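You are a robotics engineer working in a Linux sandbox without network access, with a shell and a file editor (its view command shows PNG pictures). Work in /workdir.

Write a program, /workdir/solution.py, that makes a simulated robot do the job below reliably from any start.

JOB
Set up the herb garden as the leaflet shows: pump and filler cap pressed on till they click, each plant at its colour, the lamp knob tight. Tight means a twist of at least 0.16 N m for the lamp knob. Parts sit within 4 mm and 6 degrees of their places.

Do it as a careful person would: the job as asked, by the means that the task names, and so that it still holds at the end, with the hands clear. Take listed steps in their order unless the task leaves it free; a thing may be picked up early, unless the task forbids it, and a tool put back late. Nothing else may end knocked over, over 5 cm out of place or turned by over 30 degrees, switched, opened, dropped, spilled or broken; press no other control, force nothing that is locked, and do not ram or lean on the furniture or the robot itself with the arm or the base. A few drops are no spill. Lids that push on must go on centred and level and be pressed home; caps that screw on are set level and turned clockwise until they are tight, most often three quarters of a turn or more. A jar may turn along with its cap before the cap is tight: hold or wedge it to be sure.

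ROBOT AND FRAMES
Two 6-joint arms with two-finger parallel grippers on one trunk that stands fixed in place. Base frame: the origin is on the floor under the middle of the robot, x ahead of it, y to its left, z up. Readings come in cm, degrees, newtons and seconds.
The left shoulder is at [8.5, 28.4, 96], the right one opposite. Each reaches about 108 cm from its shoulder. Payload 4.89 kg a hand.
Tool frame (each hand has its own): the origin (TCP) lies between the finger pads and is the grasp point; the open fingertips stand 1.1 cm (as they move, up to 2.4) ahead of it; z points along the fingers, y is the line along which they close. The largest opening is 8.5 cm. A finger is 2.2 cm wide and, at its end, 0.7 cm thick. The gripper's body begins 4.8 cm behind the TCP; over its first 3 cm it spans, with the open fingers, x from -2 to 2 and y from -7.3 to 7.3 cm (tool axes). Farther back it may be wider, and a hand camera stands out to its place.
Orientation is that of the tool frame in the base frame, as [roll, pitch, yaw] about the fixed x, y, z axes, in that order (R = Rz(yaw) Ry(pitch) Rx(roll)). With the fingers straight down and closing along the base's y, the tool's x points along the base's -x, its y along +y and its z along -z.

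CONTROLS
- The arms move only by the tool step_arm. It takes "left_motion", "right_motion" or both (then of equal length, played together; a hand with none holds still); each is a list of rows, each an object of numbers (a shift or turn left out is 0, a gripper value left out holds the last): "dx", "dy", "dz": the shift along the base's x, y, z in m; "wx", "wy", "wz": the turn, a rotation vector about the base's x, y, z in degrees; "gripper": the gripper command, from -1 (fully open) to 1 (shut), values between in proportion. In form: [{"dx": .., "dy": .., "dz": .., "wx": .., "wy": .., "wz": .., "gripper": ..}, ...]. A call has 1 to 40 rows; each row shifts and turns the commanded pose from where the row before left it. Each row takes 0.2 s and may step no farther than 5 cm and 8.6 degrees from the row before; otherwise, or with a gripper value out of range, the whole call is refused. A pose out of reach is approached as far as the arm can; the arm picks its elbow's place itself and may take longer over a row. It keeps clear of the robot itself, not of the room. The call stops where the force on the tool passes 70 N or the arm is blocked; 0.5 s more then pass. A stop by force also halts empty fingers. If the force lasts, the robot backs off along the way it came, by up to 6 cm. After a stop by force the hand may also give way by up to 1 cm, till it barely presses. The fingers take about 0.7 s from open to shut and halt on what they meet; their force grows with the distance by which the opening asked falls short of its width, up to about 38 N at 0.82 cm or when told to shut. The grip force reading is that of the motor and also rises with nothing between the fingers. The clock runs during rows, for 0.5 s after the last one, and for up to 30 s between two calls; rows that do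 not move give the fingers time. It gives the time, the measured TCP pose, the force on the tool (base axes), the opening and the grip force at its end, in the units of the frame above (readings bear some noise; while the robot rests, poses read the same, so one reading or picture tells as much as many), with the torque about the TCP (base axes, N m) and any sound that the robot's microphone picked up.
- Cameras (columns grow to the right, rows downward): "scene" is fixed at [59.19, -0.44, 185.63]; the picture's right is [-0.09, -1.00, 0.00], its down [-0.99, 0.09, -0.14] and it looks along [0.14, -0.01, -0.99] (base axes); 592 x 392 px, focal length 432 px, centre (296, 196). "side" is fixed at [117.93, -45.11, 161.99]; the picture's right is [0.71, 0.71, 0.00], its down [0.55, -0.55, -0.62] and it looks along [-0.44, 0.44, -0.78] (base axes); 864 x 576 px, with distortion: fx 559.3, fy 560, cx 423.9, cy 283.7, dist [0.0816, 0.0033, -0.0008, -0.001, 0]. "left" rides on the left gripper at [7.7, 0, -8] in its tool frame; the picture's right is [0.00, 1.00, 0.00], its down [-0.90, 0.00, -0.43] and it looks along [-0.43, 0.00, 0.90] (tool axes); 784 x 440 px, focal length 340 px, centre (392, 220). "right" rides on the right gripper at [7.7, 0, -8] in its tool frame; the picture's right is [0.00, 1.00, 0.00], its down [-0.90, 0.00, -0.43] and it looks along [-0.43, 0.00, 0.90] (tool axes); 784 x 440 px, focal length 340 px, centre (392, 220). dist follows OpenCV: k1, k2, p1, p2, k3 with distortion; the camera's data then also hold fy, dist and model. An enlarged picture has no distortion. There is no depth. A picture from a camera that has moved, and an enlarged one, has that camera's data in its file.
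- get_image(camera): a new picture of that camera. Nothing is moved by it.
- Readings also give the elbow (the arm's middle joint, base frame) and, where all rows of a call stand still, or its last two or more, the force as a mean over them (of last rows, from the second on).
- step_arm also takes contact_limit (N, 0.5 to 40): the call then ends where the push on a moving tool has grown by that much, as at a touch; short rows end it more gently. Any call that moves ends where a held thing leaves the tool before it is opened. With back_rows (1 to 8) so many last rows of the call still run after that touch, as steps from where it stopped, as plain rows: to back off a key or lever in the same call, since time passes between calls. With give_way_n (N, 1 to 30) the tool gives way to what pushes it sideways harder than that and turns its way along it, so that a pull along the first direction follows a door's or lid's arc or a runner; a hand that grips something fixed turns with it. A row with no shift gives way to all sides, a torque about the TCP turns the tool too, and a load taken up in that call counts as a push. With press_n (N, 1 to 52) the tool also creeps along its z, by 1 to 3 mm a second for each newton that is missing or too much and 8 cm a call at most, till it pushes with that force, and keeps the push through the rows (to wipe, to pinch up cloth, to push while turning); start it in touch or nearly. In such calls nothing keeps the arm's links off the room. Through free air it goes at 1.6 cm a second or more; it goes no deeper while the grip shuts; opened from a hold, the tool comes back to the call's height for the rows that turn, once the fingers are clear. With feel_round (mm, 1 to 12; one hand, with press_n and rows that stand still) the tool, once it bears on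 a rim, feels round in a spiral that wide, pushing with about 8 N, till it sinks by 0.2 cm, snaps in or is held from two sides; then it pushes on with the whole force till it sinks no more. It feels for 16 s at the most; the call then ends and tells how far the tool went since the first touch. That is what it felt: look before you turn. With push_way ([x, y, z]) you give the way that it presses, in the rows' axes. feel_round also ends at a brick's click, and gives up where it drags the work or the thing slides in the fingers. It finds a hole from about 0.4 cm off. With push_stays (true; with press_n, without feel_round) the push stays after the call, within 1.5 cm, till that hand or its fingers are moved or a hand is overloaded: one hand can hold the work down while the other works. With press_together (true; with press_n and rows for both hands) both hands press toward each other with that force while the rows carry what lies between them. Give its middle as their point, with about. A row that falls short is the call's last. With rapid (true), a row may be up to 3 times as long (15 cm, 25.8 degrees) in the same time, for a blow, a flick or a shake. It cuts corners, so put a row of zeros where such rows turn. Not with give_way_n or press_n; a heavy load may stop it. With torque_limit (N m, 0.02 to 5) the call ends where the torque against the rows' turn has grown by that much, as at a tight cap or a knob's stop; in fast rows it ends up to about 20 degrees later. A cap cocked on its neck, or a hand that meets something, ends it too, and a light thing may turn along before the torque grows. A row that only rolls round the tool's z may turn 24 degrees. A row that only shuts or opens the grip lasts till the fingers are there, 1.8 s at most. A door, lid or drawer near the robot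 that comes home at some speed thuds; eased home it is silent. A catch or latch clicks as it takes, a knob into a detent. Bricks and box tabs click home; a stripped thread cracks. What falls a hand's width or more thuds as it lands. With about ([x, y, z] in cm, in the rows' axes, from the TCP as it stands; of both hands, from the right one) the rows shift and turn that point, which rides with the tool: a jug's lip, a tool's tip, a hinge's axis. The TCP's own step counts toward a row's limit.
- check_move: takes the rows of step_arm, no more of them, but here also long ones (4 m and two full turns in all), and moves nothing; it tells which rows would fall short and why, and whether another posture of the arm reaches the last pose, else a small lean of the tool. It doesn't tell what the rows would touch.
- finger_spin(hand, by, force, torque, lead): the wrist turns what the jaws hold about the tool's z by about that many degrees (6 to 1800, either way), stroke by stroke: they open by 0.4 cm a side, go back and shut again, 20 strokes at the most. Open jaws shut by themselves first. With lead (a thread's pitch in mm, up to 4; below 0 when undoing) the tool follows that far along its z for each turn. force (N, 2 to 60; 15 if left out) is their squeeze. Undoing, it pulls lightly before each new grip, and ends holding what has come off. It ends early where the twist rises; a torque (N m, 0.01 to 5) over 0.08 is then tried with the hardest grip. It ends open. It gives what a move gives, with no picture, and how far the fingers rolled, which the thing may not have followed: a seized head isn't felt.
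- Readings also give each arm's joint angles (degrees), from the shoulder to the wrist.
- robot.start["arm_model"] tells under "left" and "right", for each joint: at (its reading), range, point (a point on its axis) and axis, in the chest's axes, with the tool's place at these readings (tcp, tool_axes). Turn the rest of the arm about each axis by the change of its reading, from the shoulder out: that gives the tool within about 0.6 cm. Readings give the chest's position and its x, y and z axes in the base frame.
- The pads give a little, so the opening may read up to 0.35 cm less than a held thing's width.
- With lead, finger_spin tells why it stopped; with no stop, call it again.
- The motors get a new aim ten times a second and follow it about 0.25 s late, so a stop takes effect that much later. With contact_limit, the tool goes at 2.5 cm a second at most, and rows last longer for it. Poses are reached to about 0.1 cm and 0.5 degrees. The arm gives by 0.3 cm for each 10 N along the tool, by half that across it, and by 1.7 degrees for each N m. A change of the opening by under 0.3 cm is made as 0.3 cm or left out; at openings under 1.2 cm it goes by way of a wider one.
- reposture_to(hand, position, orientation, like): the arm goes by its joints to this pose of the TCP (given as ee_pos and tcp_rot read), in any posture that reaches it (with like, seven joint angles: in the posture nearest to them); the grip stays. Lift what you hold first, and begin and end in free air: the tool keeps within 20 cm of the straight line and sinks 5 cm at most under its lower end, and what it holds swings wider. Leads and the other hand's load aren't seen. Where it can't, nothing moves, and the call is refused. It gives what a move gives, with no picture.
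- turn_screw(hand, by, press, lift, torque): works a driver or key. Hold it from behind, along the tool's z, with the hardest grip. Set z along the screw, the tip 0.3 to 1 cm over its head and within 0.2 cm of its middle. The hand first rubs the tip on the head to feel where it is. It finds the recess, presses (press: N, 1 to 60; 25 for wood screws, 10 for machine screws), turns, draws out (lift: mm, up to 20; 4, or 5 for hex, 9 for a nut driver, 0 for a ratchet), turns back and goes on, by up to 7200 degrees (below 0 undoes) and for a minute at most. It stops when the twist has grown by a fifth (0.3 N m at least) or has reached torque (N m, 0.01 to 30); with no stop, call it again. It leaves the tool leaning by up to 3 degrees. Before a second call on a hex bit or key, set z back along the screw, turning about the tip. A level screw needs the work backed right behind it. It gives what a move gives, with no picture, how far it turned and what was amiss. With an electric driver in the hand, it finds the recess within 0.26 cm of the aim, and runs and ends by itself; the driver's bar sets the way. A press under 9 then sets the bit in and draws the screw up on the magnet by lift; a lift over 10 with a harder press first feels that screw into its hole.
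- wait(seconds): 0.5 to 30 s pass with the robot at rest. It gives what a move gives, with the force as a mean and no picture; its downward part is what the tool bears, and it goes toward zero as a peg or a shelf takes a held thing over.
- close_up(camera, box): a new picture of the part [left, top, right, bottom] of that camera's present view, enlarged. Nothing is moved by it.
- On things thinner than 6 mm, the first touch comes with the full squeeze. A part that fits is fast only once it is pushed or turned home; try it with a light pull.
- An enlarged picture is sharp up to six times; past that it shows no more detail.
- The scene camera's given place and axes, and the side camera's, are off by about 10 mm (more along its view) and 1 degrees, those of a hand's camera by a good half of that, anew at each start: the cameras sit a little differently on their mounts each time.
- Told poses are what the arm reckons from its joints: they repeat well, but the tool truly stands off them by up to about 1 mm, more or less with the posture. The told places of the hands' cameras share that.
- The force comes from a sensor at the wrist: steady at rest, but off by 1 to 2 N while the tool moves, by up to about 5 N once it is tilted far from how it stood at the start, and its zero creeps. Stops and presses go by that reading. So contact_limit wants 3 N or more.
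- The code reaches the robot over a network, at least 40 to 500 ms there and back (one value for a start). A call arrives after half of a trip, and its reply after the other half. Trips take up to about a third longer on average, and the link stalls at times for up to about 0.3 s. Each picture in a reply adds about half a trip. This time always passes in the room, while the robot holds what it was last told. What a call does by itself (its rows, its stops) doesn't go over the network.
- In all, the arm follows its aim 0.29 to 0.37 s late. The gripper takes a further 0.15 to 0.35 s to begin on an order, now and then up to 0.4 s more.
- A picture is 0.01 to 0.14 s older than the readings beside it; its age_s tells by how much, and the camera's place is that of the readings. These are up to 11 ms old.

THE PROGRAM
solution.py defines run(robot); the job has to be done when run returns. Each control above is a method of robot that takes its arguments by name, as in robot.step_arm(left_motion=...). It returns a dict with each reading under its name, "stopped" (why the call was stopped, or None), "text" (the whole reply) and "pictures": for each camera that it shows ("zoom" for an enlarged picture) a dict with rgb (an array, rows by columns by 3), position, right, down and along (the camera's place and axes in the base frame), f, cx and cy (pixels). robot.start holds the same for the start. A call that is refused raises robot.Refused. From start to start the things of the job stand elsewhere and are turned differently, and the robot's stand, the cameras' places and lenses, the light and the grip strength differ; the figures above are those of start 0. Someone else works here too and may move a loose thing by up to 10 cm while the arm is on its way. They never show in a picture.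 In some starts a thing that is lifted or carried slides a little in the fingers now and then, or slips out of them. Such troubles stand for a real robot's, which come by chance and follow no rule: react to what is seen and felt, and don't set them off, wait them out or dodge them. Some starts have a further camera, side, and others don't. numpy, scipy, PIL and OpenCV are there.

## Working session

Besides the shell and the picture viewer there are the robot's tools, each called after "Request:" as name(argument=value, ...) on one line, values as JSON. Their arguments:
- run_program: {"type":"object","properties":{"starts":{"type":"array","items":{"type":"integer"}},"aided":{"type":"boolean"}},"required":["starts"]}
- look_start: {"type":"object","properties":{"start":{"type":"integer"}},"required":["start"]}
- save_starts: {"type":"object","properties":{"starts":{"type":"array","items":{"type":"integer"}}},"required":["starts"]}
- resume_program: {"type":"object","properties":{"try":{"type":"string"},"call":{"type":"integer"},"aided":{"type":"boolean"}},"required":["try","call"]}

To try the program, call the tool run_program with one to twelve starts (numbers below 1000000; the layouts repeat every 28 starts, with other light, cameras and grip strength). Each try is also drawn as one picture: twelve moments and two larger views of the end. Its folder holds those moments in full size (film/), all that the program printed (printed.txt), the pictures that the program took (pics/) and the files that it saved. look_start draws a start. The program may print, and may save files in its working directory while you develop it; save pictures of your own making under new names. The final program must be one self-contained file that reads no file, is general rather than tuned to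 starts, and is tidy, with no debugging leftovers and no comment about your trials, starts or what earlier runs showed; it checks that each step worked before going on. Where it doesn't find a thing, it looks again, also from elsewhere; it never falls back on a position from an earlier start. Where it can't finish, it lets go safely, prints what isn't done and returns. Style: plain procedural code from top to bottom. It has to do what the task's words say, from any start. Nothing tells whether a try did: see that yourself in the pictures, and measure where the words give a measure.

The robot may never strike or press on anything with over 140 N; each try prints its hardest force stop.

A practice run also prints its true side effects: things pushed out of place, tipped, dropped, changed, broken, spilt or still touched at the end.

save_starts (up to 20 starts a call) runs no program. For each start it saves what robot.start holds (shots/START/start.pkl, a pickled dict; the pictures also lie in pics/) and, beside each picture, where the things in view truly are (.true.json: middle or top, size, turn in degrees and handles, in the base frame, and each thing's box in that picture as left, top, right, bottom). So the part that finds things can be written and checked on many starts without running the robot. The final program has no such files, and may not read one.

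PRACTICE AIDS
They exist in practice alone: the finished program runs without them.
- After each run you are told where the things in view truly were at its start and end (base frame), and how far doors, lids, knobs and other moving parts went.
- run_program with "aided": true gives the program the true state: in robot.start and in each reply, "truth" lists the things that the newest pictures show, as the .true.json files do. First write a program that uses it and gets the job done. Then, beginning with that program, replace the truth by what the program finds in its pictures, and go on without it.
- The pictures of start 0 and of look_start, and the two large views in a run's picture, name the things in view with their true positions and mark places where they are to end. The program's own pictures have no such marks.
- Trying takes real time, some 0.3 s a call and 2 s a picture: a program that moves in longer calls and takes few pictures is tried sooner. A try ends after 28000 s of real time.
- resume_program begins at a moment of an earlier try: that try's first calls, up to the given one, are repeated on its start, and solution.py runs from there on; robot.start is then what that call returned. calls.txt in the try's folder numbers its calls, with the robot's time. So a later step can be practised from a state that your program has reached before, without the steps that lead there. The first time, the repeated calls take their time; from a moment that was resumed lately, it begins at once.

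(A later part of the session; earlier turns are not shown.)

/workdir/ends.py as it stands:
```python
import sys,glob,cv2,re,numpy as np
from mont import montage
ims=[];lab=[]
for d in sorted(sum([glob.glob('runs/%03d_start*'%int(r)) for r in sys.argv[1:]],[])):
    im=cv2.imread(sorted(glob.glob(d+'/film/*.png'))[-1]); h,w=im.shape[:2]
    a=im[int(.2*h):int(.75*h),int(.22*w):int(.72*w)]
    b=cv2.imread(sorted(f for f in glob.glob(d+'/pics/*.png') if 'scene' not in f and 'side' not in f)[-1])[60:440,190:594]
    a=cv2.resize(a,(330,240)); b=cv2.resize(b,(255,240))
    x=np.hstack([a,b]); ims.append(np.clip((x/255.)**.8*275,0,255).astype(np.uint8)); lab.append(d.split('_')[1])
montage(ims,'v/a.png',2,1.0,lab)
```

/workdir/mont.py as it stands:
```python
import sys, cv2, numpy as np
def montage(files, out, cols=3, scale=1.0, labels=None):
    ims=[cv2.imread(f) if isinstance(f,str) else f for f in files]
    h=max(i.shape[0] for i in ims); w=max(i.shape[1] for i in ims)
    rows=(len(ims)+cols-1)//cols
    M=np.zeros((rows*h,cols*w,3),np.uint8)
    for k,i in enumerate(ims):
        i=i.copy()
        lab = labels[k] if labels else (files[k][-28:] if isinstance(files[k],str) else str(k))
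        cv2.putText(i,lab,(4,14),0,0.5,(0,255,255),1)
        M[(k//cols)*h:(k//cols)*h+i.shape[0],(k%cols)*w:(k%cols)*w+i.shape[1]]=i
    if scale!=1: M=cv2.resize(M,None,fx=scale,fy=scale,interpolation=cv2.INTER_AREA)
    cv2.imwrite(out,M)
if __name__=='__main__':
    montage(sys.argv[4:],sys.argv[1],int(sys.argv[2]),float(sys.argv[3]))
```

```bash
cd /workdir && python3 ends.py 063; cat runs/063_start176/printed.txt; tail -45 runs/063_start176/calls.txt | cut -c1-220; ls runs/063_start176/pics | tail -30
```

```text
basil 2: it slipped out of the fingers
basil 2: it was not found again
basil 2: the right camera cannot be brought over the place
basil 2: the right camera cannot be brought over the place
basil 2: the right camera cannot be brought over the place
basil 2: the right camera cannot be brought over the place
basil 2: the right camera cannot be brought over the place
basil 2: the right camera cannot be brought over the place
Stopped: the basil 2 could not be put in its place. Not done: the plants, the domes, the post, the lamp, the knob.
196 494.8 s step_arm
197 499.3 s step_arm
198 501.6 s step_arm
199 503.3 s step_arm
200 504.9 s step_arm
201 507.3 s step_arm
202 509.0 s step_arm
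203 511.7 s step_arm
204 511.8 s get_image
205 518.1 s step_arm
206 518.2 s get_image
207 524.3 s step_arm
208 524.4 s get_image
209 557.2 s step_arm
210 557.3 s get_image
211 563.2 s step_arm
212 563.4 s get_image
213 567.4 s step_arm
214 567.5 s get_image
215 600.9 s step_arm
216 601.0 s get_image
217 619.5 s step_arm
218 619.6 s get_image
219 638.5 s step_arm
220 638.6 s get_image
221 658.1 s step_arm
222 658.2 s get_image
223 677.9 s step_arm
224 678.0 s get_image
225 698.8 s step_arm
226 702.0 s step_arm
227 702.1 s get_image
228 720.5 s step_arm
229 720.7 s get_image
230 744.3 s step_arm
231 744.5 s get_image
232 765.1 s step_arm
233 765.2 s get_image
234 784.8 s step_arm
235 785.8 s step_arm
236 786.9 s step_arm
237 787.9 s step_arm
238 788.9 s step_arm
239 789.9 s step_arm
240 793.4 s step_arm
240_left.json
240_left.png
243_left.json
243_left.png
245_left.json
245_left.png
248_left.json
248_left.png
250_left.json
250_left.png
252_left.json
252_left.png
255_scene.json
255_scene.png
257_left.json
257_left.png
260_left.json
260_left.png
262_left.json
262_left.png
265_left.json
265_left.png
268_right.json
268_right.png
271_right.json
271_right.png
273_right.json
273_right.png
276_right.json
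276_right.png
```

View /workdir/runs/063_start176/film.png

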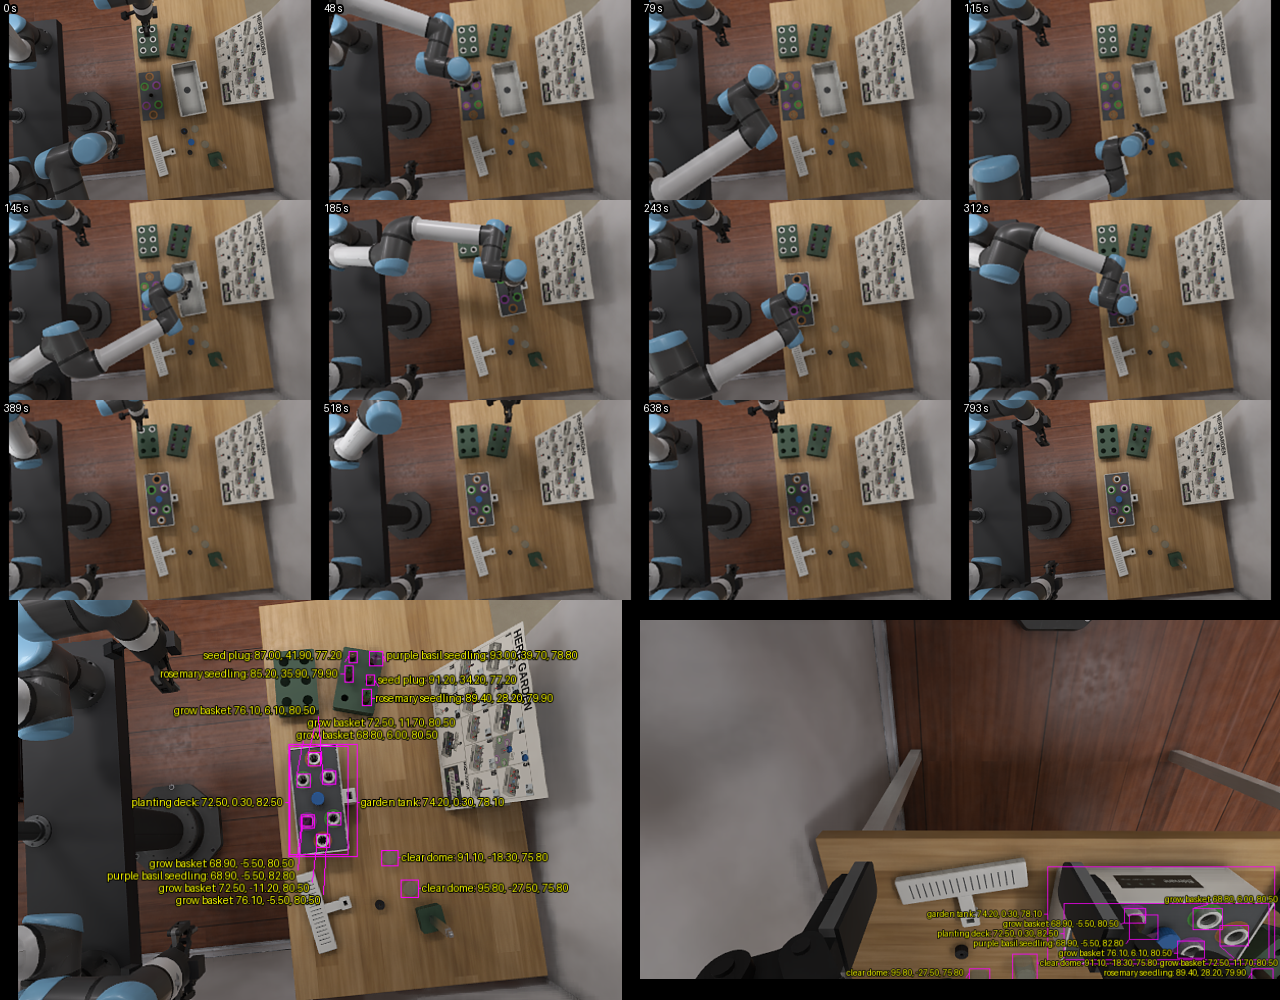

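```bash
cd /workdir && sed -n 420,1050p solution.py
```

```text
        sides = np.roll(rims[index], -1, axis=0) - rims[index]
        lengths = np.linalg.norm(sides, axis=1) + 1e-6
        ends = np.cumsum(lengths)
        along = np.linspace(0, ends[-1], int(np.clip(ends[-1] / 4, 12, 160)) * 2 + 1)[1::2]
        k = np.searchsorted(ends, along)
        share = ((ends[k] - along) / lengths[k])[:, None]
        model = points[hull[k]] * share + points[np.roll(hull, -1)[k]] * (1 - share)
        tangent = sides[k] / lengths[k, None]
        normal = tangent[:, ::-1] * (1, -1)
        pixels = project(view, carry(pose, model))
        scale = view["f"] / np.maximum(carry(view["from_base"] @ pose, model)[:, 2], 1)
        span = np.ceil(np.clip(leeway * np.median(scale), 2, 40))
        offset, seen = nearest_edges(view, pixels, normal, colour, span)
        near = (pixels[:, None] + np.array([-2, 2])[None, :, None] * normal[:, None]).astype(np.float32)
        shown = cv2.remap(free, near, None, cv2.INTER_NEAREST).all(axis=1)
        rows.append(np.c_[model, normal, pixels + offset[:, None] * normal, seen, scale][shown])
    rows = np.concatenate(rows) if rows else np.zeros((0, 9))
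    return rows[:, :3], rows[:, 3:5], rows[:, 5:7], rows[:, 7] > 0, rows[:, 8]


def fit(views, look, pose, shifts, turns=(), floor=0.0, leeway=0.5, pivot=None, with_mount=False):
    """Shift and turn the pose, along and about these axes, till the look's outlines lie on the views' edges.

    Gives the pose and the share of the outline that agrees. The camera's mount can be fitted along with it."""
    camera = views[0]["camera"]
    pivot = pose[:3, 3] if pivot is None else pivot
    shifts, turns = np.reshape(shifts, (-1, 3)), np.reshape(turns, (-1, 3))
    values = np.zeros(len(shifts) + len(turns))
    if with_mount:
        values = np.r_[values, mounts.setdefault(camera, np.zeros(6))]
    stiffness = np.r_[np.full(len(shifts), 1.0), np.full(len(values) - len(shifts), 0.1)]

    def posed(values):
        turn = values[len(shifts):len(shifts) + len(turns)] @ turns
        return shifted(turned(pose, turn, pivot), values[:len(shifts)] @ shifts)

    def misses(values):
        now_at, mount = posed(values), values[-6:] if with_mount else None
        return np.concatenate([np.sum((project(view, carry(now_at, model), mount) - pixels) * normal, axis=1)
                               for view, (model, normal, pixels, _, _) in zip(views, found)])

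    for width in np.geomspace(leeway, 0.08, 5):
        found = [edges(view, look, posed(values), floor, width) for view in views]
        seen, scale = (np.concatenate([entry[k] for entry in found]) for k in (3, 4))
        if seen.sum() < 12:
            return pose, 0.0
        values = least_squares(lambda v: np.r_[misses(v)[seen], stiffness * v], values, loss="cauchy", max_nfev=12,
                               f_scale=max(0.5, 0.25 * width * np.median(scale))).x
        if with_mount:
            mounts[camera] = values[-6:]
    return posed(values), float(np.mean(seen & (np.abs(misses(values)) < np.maximum(0.8, 0.04 * scale))))


# ---------------------------------------------------------------- the arms

SIDES = {"left": 1, "right": -1}
OTHER = {"left": "right", "right": "left"}
UPPER_AND_FOREARM, ARM_OFFSET, WRIST_LINK, HAND_LENGTH = 81.6, 13.4, 10.0, 24.2
CAMERA, CAMERA_AIM = np.array([7.7, 0, -8]), np.array([-0.35, 0, 0.94])
WIDE_OPEN = 8.5


def command(control, **arguments):
    """Call one of the robot's controls, keep its readings and count the clicks that it heard."""
    try:
        reply = getattr(now["robot"], control)(**arguments)
    except now["robot"].Refused as refusal:
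        raise Trouble(f"{control} was refused: {refusal}") from refusal
    now.update(reply, clicks=now["clicks"] + ("snap" in str(reply.get("heard"))))
    return reply


def tool(hand):
    pose = frame(now[hand + "_ee_pos"] - levels.get(hand, 0) * Z)
    pose[:3, :3] = Rotation.from_euler("xyz", now[hand + "_tcp_rot"], degrees=True).as_matrix()
    return pose


def pointing(position, yaw, lean):
    """A tool pose whose fingers point down, leaned toward the yaw's direction, with the camera behind them."""
    return upright(position, yaw) @ frame(turn=(180 - lean) * Y)


def heading(pose):
    """The yaw of a tool pose."""
    return np.degrees(np.arctan2(-pose[0, 1], pose[1, 1]))


def backed(pose, length):
    return pose @ frame(-length * Z)


def viewpoint(point, length, yaw, lean):
    """The tool pose from which the hand's camera sees the point from that far."""
    pose = pointing((0, 0, 0), yaw, lean)
    return shifted(pose, point - carry(pose, CAMERA + length * CAMERA_AIM))


def between(start, goals, stride, swing):
    """Tool poses on straight lines through the goals, a stride and a swing apart at most. The wrist never winds up."""
    poses = [start]
    for goal in goals:
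        first, yaw = poses[-1], heading(goal) - heading(poses[-1])
        shift, lean = difference(first, turned(goal, -yaw * Z, goal[:3, 3]))
        count = int(np.ceil(max(np.linalg.norm(shift) / stride, (abs(yaw) + np.linalg.norm(lean)) / swing, 1)))
        for share in np.arange(1, count + 1) / count:
            pose = turned(turned(first, share * lean, first[:3, 3]), share * yaw * Z, first[:3, 3])
            poses.append(shifted(pose, share * shift))
    return poses


def play(hand, rows, **options):
    """Play the rows, and give the last reply."""
    for first in range(0, len(rows), 40):
        reply = command("step_arm", **{hand + "_motion": rows[first:first + 40]}, **options)
        shut = hand in held and now[hand + "_width"] < held[hand]["width"] - 0.45
        if shut or "left the tool" in str(reply["stopped"]):
            raise Lost("it slipped out of the fingers")
        if reply["stopped"]:
            break
    return reply


def move(hand, goals, stride=4.5, swing=8.0, rest=0, **options):
    """Go through the goals on straight lines, then rest for some rows."""
    poses = between(tool(hand), goals, stride, swing)
    steps = [difference(start, goal) for start, goal in zip(poses, poses[1:])]
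    rows = [dict(zip(("dx", "dy", "dz", "wx", "wy", "wz"), np.r_[shift / 100, turn].tolist())) for shift, turn in steps]
    return play(hand, rows + [{}] * rest, **options)


def set_opening(hand, opening):
    command("step_arm", **{hand + "_motion": [{"gripper": float(np.clip(1 - 2 * opening / WIDE_OPEN, -1, 1))}]})


def arm_base(hand):
    return np.add(now["chest position"], now["robot"].start["arm_model"][hand]["point"][0])


def wrist_joints(hand, pose):
    """Where the wrist's last and middle joint and the forearm's end are with the tool in this pose."""
    last = pose[:3, 3] - HAND_LENGTH * pose[:3, 2] - arm_base(hand)
    way = np.arctan2(last[1], last[0]) + SIDES[hand] * np.arcsin(ARM_OFFSET / max(np.hypot(*last[:2]), 20))
    across = np.array([-np.sin(way), np.cos(way), 0])
    link = np.cross(pose[:3, 2], across)
    middle = last - WRIST_LINK * link / np.linalg.norm(link)
    return arm_base(hand) + np.array([last, middle, middle - across * (last @ across)])


def wall_room(forearm):
    """How much farther the forearm's end may move toward the wall that runs along the table's right side."""
    return forearm[1] - table.get("right", -np.inf) - 3.0


def slack(hand, pose):
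    """How far the arm is in this pose from the nearest of its limits: its stretch, the wall, the wrist's turn."""
    forearm = wrist_joints(hand, pose)[2]
    stretch = np.linalg.norm(forearm - arm_base(hand))
    return min(UPPER_AND_FOREARM - stretch, wall_room(forearm), 140 - abs(heading(pose)))


def arm_balls(hand, pose):
    """Balls that fill the wrist and the forearm, in the base frame."""
    last, middle, forearm = wrist_joints(hand, pose)
    centres = np.r_[np.linspace(last, 1.3 * middle - 0.3 * last, 4), np.linspace(middle, forearm, 4),
                    np.linspace(forearm, 0.6 * forearm + 0.4 * arm_base(hand), 8)]
    return np.c_[centres, np.full(len(centres), 4.3)]


def hand_balls(opening):
    """Balls that fill the hand at this opening: x, y, z in the tool frame, and the radius."""
    half, tip = opening / 2, fingertip(opening)
    one_side = [(x, half + 0.36, tip - 0.36, 0.36) for x in (-0.74, 0, 0.74)]
    one_side += [(x, half + 0.63, tip - z, 0.63) for x in (-0.5, 0.5) for z in (1.2, 2.1, 3.0, 3.9)]
    one_side += [(x, half + 1.1, tip - 4.6, 0.9) for x in (-0.7, 0.7)]
    one_side += [(0, half + 2.5, tip - 5.2, 1.0), (0, half / 2 + 4.5, tip / 2 - 6.4, 1.1), (0, 6.2, -7.8, 1.3),
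                 (0, 1, -7, 2.1), (0, 2.5, -8.5, 2.1), (8.2, 1.1, -9.8, 1.8), (8.2, 3.3, -9.8, 1.8)]
    middle = [(-4.3, 0, -10.3, 2.3)] + [(0, 0, z, 4.2) for z in (-12, -16, -20, -24)]
    return np.r_[one_side, np.multiply(one_side, (1, -1, 1, 1)), middle]


def part_balls(name, pose):
    points = outline(name, pose)
    return np.c_[points, np.zeros(len(points))]


def clearance(hand, poses, balls, names, floor=-np.inf):
    """For each pose, the least gap from the balls that ride with it, and from the hand's arm, to those of the things'
    solids that stand above the floor. It is negative where the balls cut into the floor."""
    balls = np.array([np.r_[np.c_[carry(pose, balls[:, :3]), balls[:, 3]], arm_balls(hand, pose) if hand else balls[:0]]
                      for pose in poses])
    centres, radii = balls[..., :3], balls[..., 3]
    gaps = np.full(centres.shape[:2], 50.0)
    for name in names:
        local = (centres - things[name][:3, 3]) @ things[name][:3, :3]
        for x, y, hx, hy, radius, foot, top in SOLIDS[kind(name)]:
            if things[name][2] @ (x, y, top, 1) > floor + 0.15:
                beyond = np.maximum(np.abs(local - (x, y, (foot + top) / 2)) - (hx, hy, (top - foot) / 2), 0)
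                aside = np.maximum(np.hypot(beyond[..., 0], beyond[..., 1]) - radius, 0)
                gaps = np.minimum(gaps, np.hypot(aside, beyond[..., 2]) - 0.01)
    above = (centres[..., 2] - radii).min(axis=1) - floor
    return np.where(above < 0, above, (gaps - radii).min(axis=1))


def raised(hand, pose, height):
    """The pose brought up to this height, and as much off the wall and nearer to the arm's base as that needs."""
    pose = shifted(pose, max(height - pose[2, 3], 0) * Z + max(0.4 - wall_room(wrist_joints(hand, pose)[2]), 0) * Y)
    inward = (arm_base(hand) * (1, 0.6, 1) - pose[:3, 3]) * (1, 1, 0)
    for _ in range(20):
        if slack(hand, pose) < 0.3:
            pose = shifted(pose, inward / np.linalg.norm(inward))
    return pose


def stride_of(hand):
    return 3.5 if hand in held else 4.5


def route(hand, goal):
    """The lowest way, if any, over the things to the goal that leaves room for the hand and what it holds."""
    start, balls = tool(hand), hand_balls(now[hand + "_width"])
    if hand in held:
        balls = np.r_[balls, part_balls(held[hand]["name"], held[hand]["grip"])]
    ends = np.minimum(clearance(hand, [start, goal], balls, things) - 0.3, 1.0)
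    margin = 1.5 if distance(start, goal) > 3 or abs(heading(goal) - heading(start)) > 20 else ends.min()
    for height in min(start[2, 3], goal[2, 3]) + np.arange(0, 40, 1.5):
        across = between(raised(hand, start, height), [raised(hand, goal, height)], stride_of(hand) - 0.1, 7.9)
        across = [raised(hand, pose, 0) for pose in across]
        legs = [(start, across[:1], ends[0]), (across[0], across[1:], margin), (across[-1], [goal], ends[1])]
        if all(clearance(hand, between(first, onward, 1.2, 6), balls, things, TABLE_HEIGHT).min() >= need
               for first, onward, need in legs):
            stops = [pose for before, pose in zip([start] + across, across) if not np.allclose(before, pose)]
            return stops + [shifted(goal, 0.3 * Z), goal]
    return None


def go_over(hand, goal, rest):
    stops = route(hand, goal)
    if not stops:
        raise Trouble(f"there is no free way for the {hand} arm")
    if move(hand, stops, stride_of(hand), rest=rest)["stopped"] or distance(tool(hand), goal) > 1.0:
        raise Trouble(f"the {hand} arm did not get where it was sent")


def park(hand):
    """Take the hand out of the other one's way and out of the scene camera's view of the table."""
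    place = pointing(arm_base(hand) * (1, 0.75, 1) + (37, 0, 8), 0, 0)
    if distance(tool(hand), place) > 1.5:
        go_over(hand, place, 0)


def travel(hand, goal, rest=2):
    """Only one hand works at a time: the other one is parked first."""
    park(OTHER[hand])
    now["hand"] = hand
    go_over(hand, goal, rest)


# ---------------------------------------------------------------- finding things

ON_THE_TABLE = ["deck", "tank", "basket rack", "plant rack", "block", "lamp", "leaflet", "cap", "pump", "knob",
                "dome 1", "dome 2"]
TOPS = {"basket rack": BASKET_RACK_TOP, "plant rack": PLANT_RACK_TOP, "deck": DECK_TOP, "tank": 0.3, "lamp": 1.4}
LEAST_SCORES = {"dome": 0.7, "tank": 0.3, "leaflet": 0.55, "post": np.inf}
LEAST_SHARES = {"post": 0.55, "basil": np.inf}


def riders(name):
    """All that stands on or in this thing."""
    return [rider for other in stands_on if stands_on[other] == name for rider in [other] + riders(other)]


def carriers(name):
    """The things under this one, from the lowest up, and the thing itself."""
    return (carriers(stands_on[name]) if name in stands_on else []) + [name]


def others_than(name):
    return [other for other in things if name not in carriers(other)]


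def relocate(name, pose):
    change = pose @ inverse(things[name])
    for other in [name] + riders(name):
        things[other] = change @ things[other]


def put_on(name, carrier, pose, depth):
    """Note that the thing stands at this pose, so deep in the carrier or, with none, on the table."""
    things[name], stands_on[name], sunk[name] = pose, carrier, depth
    if not carrier:
        del stands_on[name]


def floor_of(name):
    """The height of the surface round the thing."""
    return things[name][2, 3] + sunk.get(name, 0)


def resting(name, spot):
    """The poses in which a part may rest on this spot, upright or fallen over."""
    return [frame(spot + height * Z, tilt * Y) @ frame(turn=roll * Z)
            for tilt, roll, height in [(0, 0, 0)] + RESTS.get(kind(name), [])]


def middle_of(name, pose):
    return outline(name, pose).mean(axis=0)


def spins(name, pose, limit=180):
    """The pose, turned to all the yaws within the limit that make a difference for this thing."""
    limit = min(limit, 180 if 20 < tilt_of(pose) < 160 else PERIODS.get(kind(name), 0) / 2)
    pivot = middle_of(name, pose) if fallen(pose) else pose[:3, 3]
    return [turned(pose, yaw * Z, pivot) for yaw in np.linspace(-limit, limit, 2 * int(np.ceil(limit / 5)) + 1)]


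def ground_of(name):
    return None if name in stands_on or name == "deck" else "wood"


def in_sight(view, name):
    """The share of the thing that lies in the free part of the view."""
    pixels = project(view, outline(name, things[name])).astype(np.float32)
    return cv2.remap(view["free"], pixels[None], None, cv2.INTER_NEAREST).mean()
< truncated lines 325-351 >
...ES.get(kind(name), 0.8)):
        poses = spins(name, before, 180 if reach > 5 or kind(name) == "basil" and not fallen(before) else 10)
        score, pose = search(view_of(view, name, reach > 5), look, poses, (reach, reach), floor, ground_of(name))[0]
        pose, share = fit([clear], look, pose, [X, Y], turns, floor)
        if share < (0.7 if score < LEAST_SCORES.get(kind(name), 0.35) else 0.3 * (view["camera"] in mounts)):
            return False
    relocate(name, pose)
    return True


def look_around(hand):
    """Take a picture and bring up to date the places of the things on the table that it shows well."""
    view = picture(hand)
    for name in list(things):
        if name not in stands_on and name != "leaflet" and not fallen(things[name]):
            if distance(things[name], tool(hand)) < 45 and in_sight(view, name) > 0.8 and not locate(view, name):
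                locate(view, name, 13)
    return view


def look_at(hand, point, length, yaw=0):
    """Bring the hand's camera over the point: leaned, turned less or farther off where reach and room demand it."""
    for more, share, lean, turn in itertools.product((0, 8, 16), (1, 0.6, 0.3), range(0, 50, 5), (0, 20, 40)):
        pose = viewpoint(point, length + more, share * yaw + turn * SIDES[hand], lean)
        if slack(hand, pose) > 0.5 and clearance(hand, [pose], hand_balls(now[hand + "_width"]), things)[0] > 2:
            if route(hand, pose):
                return travel(hand, pose)
    raise Trouble(f"the {hand} camera cannot be brought over the place")


def lookouts():
    """Views of the table from one place after another: first the scene camera's, then those of the hands."""
    for hand in SIDES:
        park(hand)
    yield picture("scene")
    for hand in SIDES:
        for x, y in ((72, 10), (72, 35), (90, 35), (90, 10)):
            look_at(hand, np.array([x, SIDES[hand] * y, TABLE_HEIGHT]), 40)
            yield picture(hand)


def search_table(view, name, rests=1):
    """The place on the table, if any, where the view shows the thing best, in the first so many ways of resting."""
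    look = LOOKS["full rack" if name == "basket rack" and name not in things else kind(name)]
    view, found = without(view, others_than(name)), []
    for pose in resting(name, np.array([105 if name == "leaflet" else 90, 0, TABLE_HEIGHT]))[:rests]:
        poses = spins(name, pose, 20 if name == "leaflet" else 180)
        found += search(view, look, poses, (35, 60), TABLE_HEIGHT, None if name == "deck" else "wood", count=3)
    found = [(score, pose) for score, pose in found if pose[0, 3] > table["front"] - 3]
    score, pose = max(found, key=lambda entry: entry[0], default=(0, None))
    return pose if score > min(LEAST_SCORES.get(kind(name), 0.35), 0.7) else None


def find(hand, name, view):
    """Find the thing in this view, or else from farther off and from other sides, or else all over the table."""
    loose = name not in stands_on and not fallen(things[name])
    if locate(view, name) or loose and locate(view, name, 13):
        return view
    for yaw in (0, 50, -50):
        look_at(hand, middle_of(name, things[name]), 32, yaw)
        view = picture(hand)
        if locate(view, name) or loose and locate(view, name, 15):
            return view
    if kind(name) in RESTS:
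        raise Lost("it is not where it was")
    for view in lookouts():
        pose = search_table(view, name)
        if pose is not None:
            look_at(hand, pose[:3, 3], 35)
            relocate(name, shifted(things[name], (pose - things[name])[:3, 3] * (1, 1, 0)))
            view = picture(hand)
            if locate(view, name, 15):
                return view
    raise Trouble(f"the {name} was not found")


def support_at(point, part):
    """The highest thing on whose top the part may lie at this point, or None for the table."""
    for name in sorted(set(TOPS) & set(things) - {part}, key=lambda name: -things[name][2, 3] - TOPS[name]):
        offsets = [(points - carry(inverse(things[name]), point))[:, :2] for points, _, _ in LOOKS[name]]
        if any(offset.min(axis=0).max() < 0 < offset.max(axis=0).min() for offset in offsets):
            return name
    return None


def refined(views, name, pose):
    """The pose fitted to the views, first as it rests and then freely, each time with how well it then agrees."""
    look, floor, buried = LOOKS[kind(name)], floor_of(name), max(sunk[name], 0)
    things[name] = pose
    views = [view_of(view, name) for view in views]
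    for shifts, turns, handicap in (([X, Y], [Z], 0.0), ([X, Y, Z], [X, Y, Z], 0.2)):
        pose, share = fit(views, look, pose, shifts, turns, floor, 0.8, middle_of(name, pose))
        taken = any(kind(other) == kind(name) and distance(things[other], pose) < 1.5 for other in others_than(name))
        if -1 < outline(name, pose)[:, 2].min() - floor + buried < 1.5 + buried and not taken:
            scores = sorted(search(view, look, [pose], (0, 0), floor)[0][0] for view in views)
            # A cap has the same outline either way up, so the rim inside it counts for more.
            bonus = 0.35 * (name == "cap" and tilt_of(pose) > 135)
            yield share + np.mean(scores[1:]) + bonus - handicap, pose


def guesses(views, name, spot, homes):
    """The ways in which a part may lie near the spot, fitted to the views: each a merit, carrier, pose and depth."""
    look, options = LOOKS[kind(name)], [(*home, True) for home in homes]
    for support in {support_at(point, name) for radius in (0, 5, 10, 15) for point in spot + disc(radius, 0)}:
        level = things[support][2, 3] + TOPS[support] if support else TABLE_HEIGHT
        poses = resting(name, np.r_[spot[:2], level])
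        poses += [frame((*spot[:2], level + 0.5), tilt * Y) for tilt in PROPPED.get(kind(name), ()) if not support]
        options += [(support, pose, level - pose[2, 3], False) for pose in poses]
    for carrier, start, depth, at_home in options:
        put_on(name, carrier, shifted(start, (spot - middle_of(name, start)) * (1, 1, 0)), depth)
        floor, poses = floor_of(name), spins(name, things[name])
        found = [entry for view in views
                 for entry in search(view_of(view, name, True), look, poses, (14, 14), floor, count=2)]
        under = [support_at(middle_of(name, pose), name) for _, pose in found]
        found = [entry for entry, support in zip(found, under) if support == carrier or at_home and support]
        for rough in [pose for _, pose in sorted(found, key=lambda entry: -entry[0])[:3]] + [start] * at_home:
            yield from ((merit, carrier, pose, floor - pose[2, 3]) for merit, pose in refined(views, name, rough))


def find_fallen(hand, name, spot, homes):
    """Look for a part near the spot: in one of its homes, or on the table or on top of something, any way up."""
    height = 8 if name == "post" else 3
    for yaws in ((-95, 0, 95), (50, -50, 10)):
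        views = []
        for yaw in yaws:
            look_at(hand, spot + height * Z, 27 + height, yaw)
            views.append(look_around(hand))
        merit, *place = max(guesses(views, name, spot, homes), key=lambda entry: entry[0], default=(0, *homes[0]))
        put_on(name, *place)
        if not 0.7 < merit <= 0.95:
            break
        # A doubtful find gets a second look, from other sides and centred on it.
        spot = np.r_[middle_of(name, things[name])[:2], TABLE_HEIGHT]
        put_on(name, None, upright(spot), 0)
    now["just found"] = name if merit > 0.95 else None
    return merit > 0.95


def measure_table(view):
    """Find the table's front and its right side roughly. The side is taken a little too near, for the wall's sake."""
    corner = np.array([40, -90, TABLE_HEIGHT])
    rgb, valid = top_view(view, corner, (200, 360), 2)
    wood = cv2.morphologyEx((likeness(rgb, "wood") * valid > 0.5).astype(np.uint8), cv2.MORPH_OPEN, np.ones((5, 5)))
    _, labels, stats, _ = cv2.connectedComponentsWithStats(wood)
    top = labels == 1 + np.argmax(stats[1:, cv2.CC_STAT_AREA])
    rows, columns = top[top.any(axis=1)], top.T[top.any(axis=0)]
    table["front"] = corner[0] + np.percentile(np.argmax(columns, axis=1), 25) / 2
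    table["right"] = corner[1] + np.percentile(np.argmax(rows, axis=1), 40) / 2 + 3


def measure_side(view):
    """Measure the table's right side closely, if this view of a hand's camera shows it."""
    corner = np.array([table["front"], table["right"] - 12, TABLE_HEIGHT])
    rgb, valid = top_view(view, corner, (200, 64), 4)
    wood = likeness(rgb, "wood")[valid.all(axis=1)] > 0.5
    if len(wood) > 20 and wood[:, 0].mean() < 0.5 < wood[:, -1].mean():
        table["right"] = corner[1] + np.argmax(wood.mean(axis=0) > 0.5) / 4


def calibrate(hand):
    """Find how the hand's camera sits on its mount, from views of the deck's rings from several sides."""
    for _ in range(3):
        look_at(hand, things["deck"][:3, 3], 38)
        views = [picture(hand)]
        find(hand, "deck", views[0])
        for yaw, lean, length in [(30, 20, 34), (80, 0, 32), (120, -10, 32), (0, -10, 28), (-40, 0, 30)]:
            pose = viewpoint(things["deck"][:3, 3], length, -SIDES[hand] * yaw, lean)
            if slack(hand, pose) > 0.5 and clearance(hand, [pose], hand_balls(now[hand + "_width"]), things)[0] > 3:
                travel(hand, pose)
                views.append(picture(hand))
        pose, share = fit(views, LOOKS["deck"], things["deck"], [X, Y, Z], [Z], leeway=1.2, with_mount=True)
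        if share > 0.9:
            levels[hand] = pose[2, 3] - TABLE_HEIGHT
            things["deck"] = shifted(pose, -levels[hand] * Z)
            return
        del mounts[hand]
    raise Trouble(f"the {hand} camera could not be calibrated")


def name_plants(hand):
    """Tell the plants in the rack apart by the colour of what grows on their plugs."""
    amounts = np.zeros((len(RACK_HOLES), 2))
    for yaw in (-25, 25):
        look_at(hand, things["plant rack"][:3, 3] + 6 * Z, 28, yaw)
        view = picture(hand)
        find(hand, "plant rack", view)
        for hole, (x, y) in enumerate(RACK_HOLES):
            crown = np.zeros_like(view["free"])
            fill(crown, project(view, carry(things["plant rack"], disc(1.5, 7.5, 9.5, x=x, y=y))))
            amounts[hole] += [likeness(view["rgb"], colour)[crown > 0].mean() for colour in ("purple", "green")]
    amounts = np.sqrt(amounts / amounts.max(axis=0))
    costs = np.c_[-amounts, np.zeros(len(amounts))].repeat(2, axis=1)
    for hole, index in zip(*linear_sum_assignment(costs)):
        name = f"{('basil', 'rosemary', 'seed plug')[index // 2]} {index % 2 + 1}"
        pose = things["plant rack"] @ frame((*RACK_HOLES[hole], HOLDER_FLOOR))
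        put_on(name, "plant rack", pose, PLANT_RACK_TOP - HOLDER_FLOOR)
    for name in riders("plant rack"):
        locate(view, name, 1)


def survey():
    """Find all the parts, first roughly with the scene camera, then with the hands' cameras."""
    for hand in SIDES:
        move(hand, [shifted(tool(hand), max(104 - tool(hand)[2, 3], 0) * Z)])
    for view in lookouts():
        if not table:
            measure_table(view)
        for name in ON_THE_TABLE:
            pose = None if name in things else search_table(view, name)
            if pose is not None:
                things[name] = pose
        if len(things) == len(ON_THE_TABLE):
            break
    else:
        raise Trouble("not found: " + ", ".join(name for name in ON_THE_TABLE if name not in things))
    for number, (x, y) in enumerate(RACK_HOLES, 1):
        pose = things["basket rack"] @ frame((x, y, BASKET_RACK_TOP - FLANGE))
        put_on(f"basket {number}", "basket rack", pose, FLANGE)
    put_on("post", "block", things["block"] @ frame(HOLDER_FLOOR * Z), BLOCK_TOP - HOLDER_FLOOR)
    rough = dict(things)
    for hand in SIDES:
        calibrate(hand)
        for name in ["basket rack"] if hand == "left" else ["lamp", "cap", "tank"]:
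            look_at(hand, things[name][:3, 3], 38)
            measure_side(look_around(hand))
        if hand == "left":
            name_plants(hand)
    drift = np.median([things[name][:3, 3] - rough[name][:3, 3] for name in ON_THE_TABLE if name != "leaflet"], axis=0)
    things["leaflet"] = shifted(things["leaflet"], drift)
    table["front"] += drift[0]


# ---------------------------------------------------------------- handling parts

# How a part is gripped: where along its x; the yaws of the hand with the part's width there; the height of the
# fingertips on it; how far behind the tips the pads bear; the spare opening; and the hand's leans that will do.
GRIPS = {
    "pump": (0, {0: 3.6}, 1.3, 1.0, 1.4, (0, 5, 10, 15, 20, 25, 30)),
    "deck": (0, {-45: 2.9, -15: 2.9, 15: 2.9, 45: 2.9}, 0.8, 0.6, 1.6, (0, 4, 8, 12, 16, 20)),
    "cap": (0, {0: 3.65}, 0.2, 0.55, 1.4, (0, 5, 10, 15, 20, 25)),
    "basket": (0, {0: 3.6}, FLANGE + 0.15, 0.35, 1.0, (0, 5, 10)),
    "basil": (-0.1, dict.fromkeys(range(-60, 61, 15), 2.2), 4.55, 0.6, 2.4, (30, 24, 18)),
    "rosemary": (0, {0: 2.2}, 4.55, 0.6, 2.0, (0, 6, 12, 18, 24, 30)),
    "seed plug": (0, {0: 2.2}, 4.55, 0.6, 2.0, (0, 6, 12, 18, 24, 30)),
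    "dome": (0, {0: 4.3}, 1.7, 1.0, 1.2, (0, 6, 12, 18, 24, 30)),
    "post": (0, {0: 2.0, 90: 1.4, -18: 2.0, 18: 2.0, 72: 1.4, 108: 1.4}, 13.0, 1.1, 2.4, range(25, 61, 5)),
    "lamp": (-3.2, {0: 2.6}, 0.25, 0.6, 2.0, (0, 5, 10, 15)),
    "knob": (0, {0: 2.75}, 0.3, 0.55, 1.4, (0, 6, 12, 18, 24, 30)),
}
WIDE = ("deck", "lamp")
FASTENED = ("pump", "cap", "knob")
FARTHEST = 95.0  # how far ahead a part may be put aside

# Where along its axis a part that has fallen over can be gripped.
HOLDS = {"pump": (2.0,), "cap": (0.35, 1.1), "basket": (4.35, 2.0), "dome": (1.7,), "post": (13.0, 9.0),
         "knob": (0.35, 1.05), **dict.fromkeys(("basil", "rosemary", "seed plug"), (4.5, 3.0, 1.5))}


def alike(pose, period):
    return [pose @ upright((0, 0, 0), yaw) for yaw in range(0, 360, period)]


def fitting(name, goal):
    """The poses in which the part sits in its place as well as in this one."""
    return alike(goal, PERIODS[name] if name in KEYED else 15)


def goal_on(carrier, place):
    return upright(things[carrier][:3, 3], yaw_of(things[carrier])) @ place


def best_of(hand, poses, balls, names, floor, rise):
    """The cost and the index of the best of these tool poses. The hand also needs room up to the rise above it."""
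    costs = np.full(len(poses), np.inf)
    for index, pose in enumerate(poses):
        if pose[2, 2] > -0.4 or abs(pose[2, 1]) > 0.35 or abs(heading(pose)) > 140:
            continue
        ways = [pose, shifted(pose, rise / 2 * Z), shifted(pose, rise * Z), backed(pose, 2), backed(pose, 5)]
        spare = min(slack(hand, way) for way in (pose, ways[2], shifted(pose, pose[:3, 2] * (-6, -6, 0))))
        gap = clearance(hand, ways, balls, names, floor).min() if spare > 0.2 else -1
        if gap > 0.05:
```

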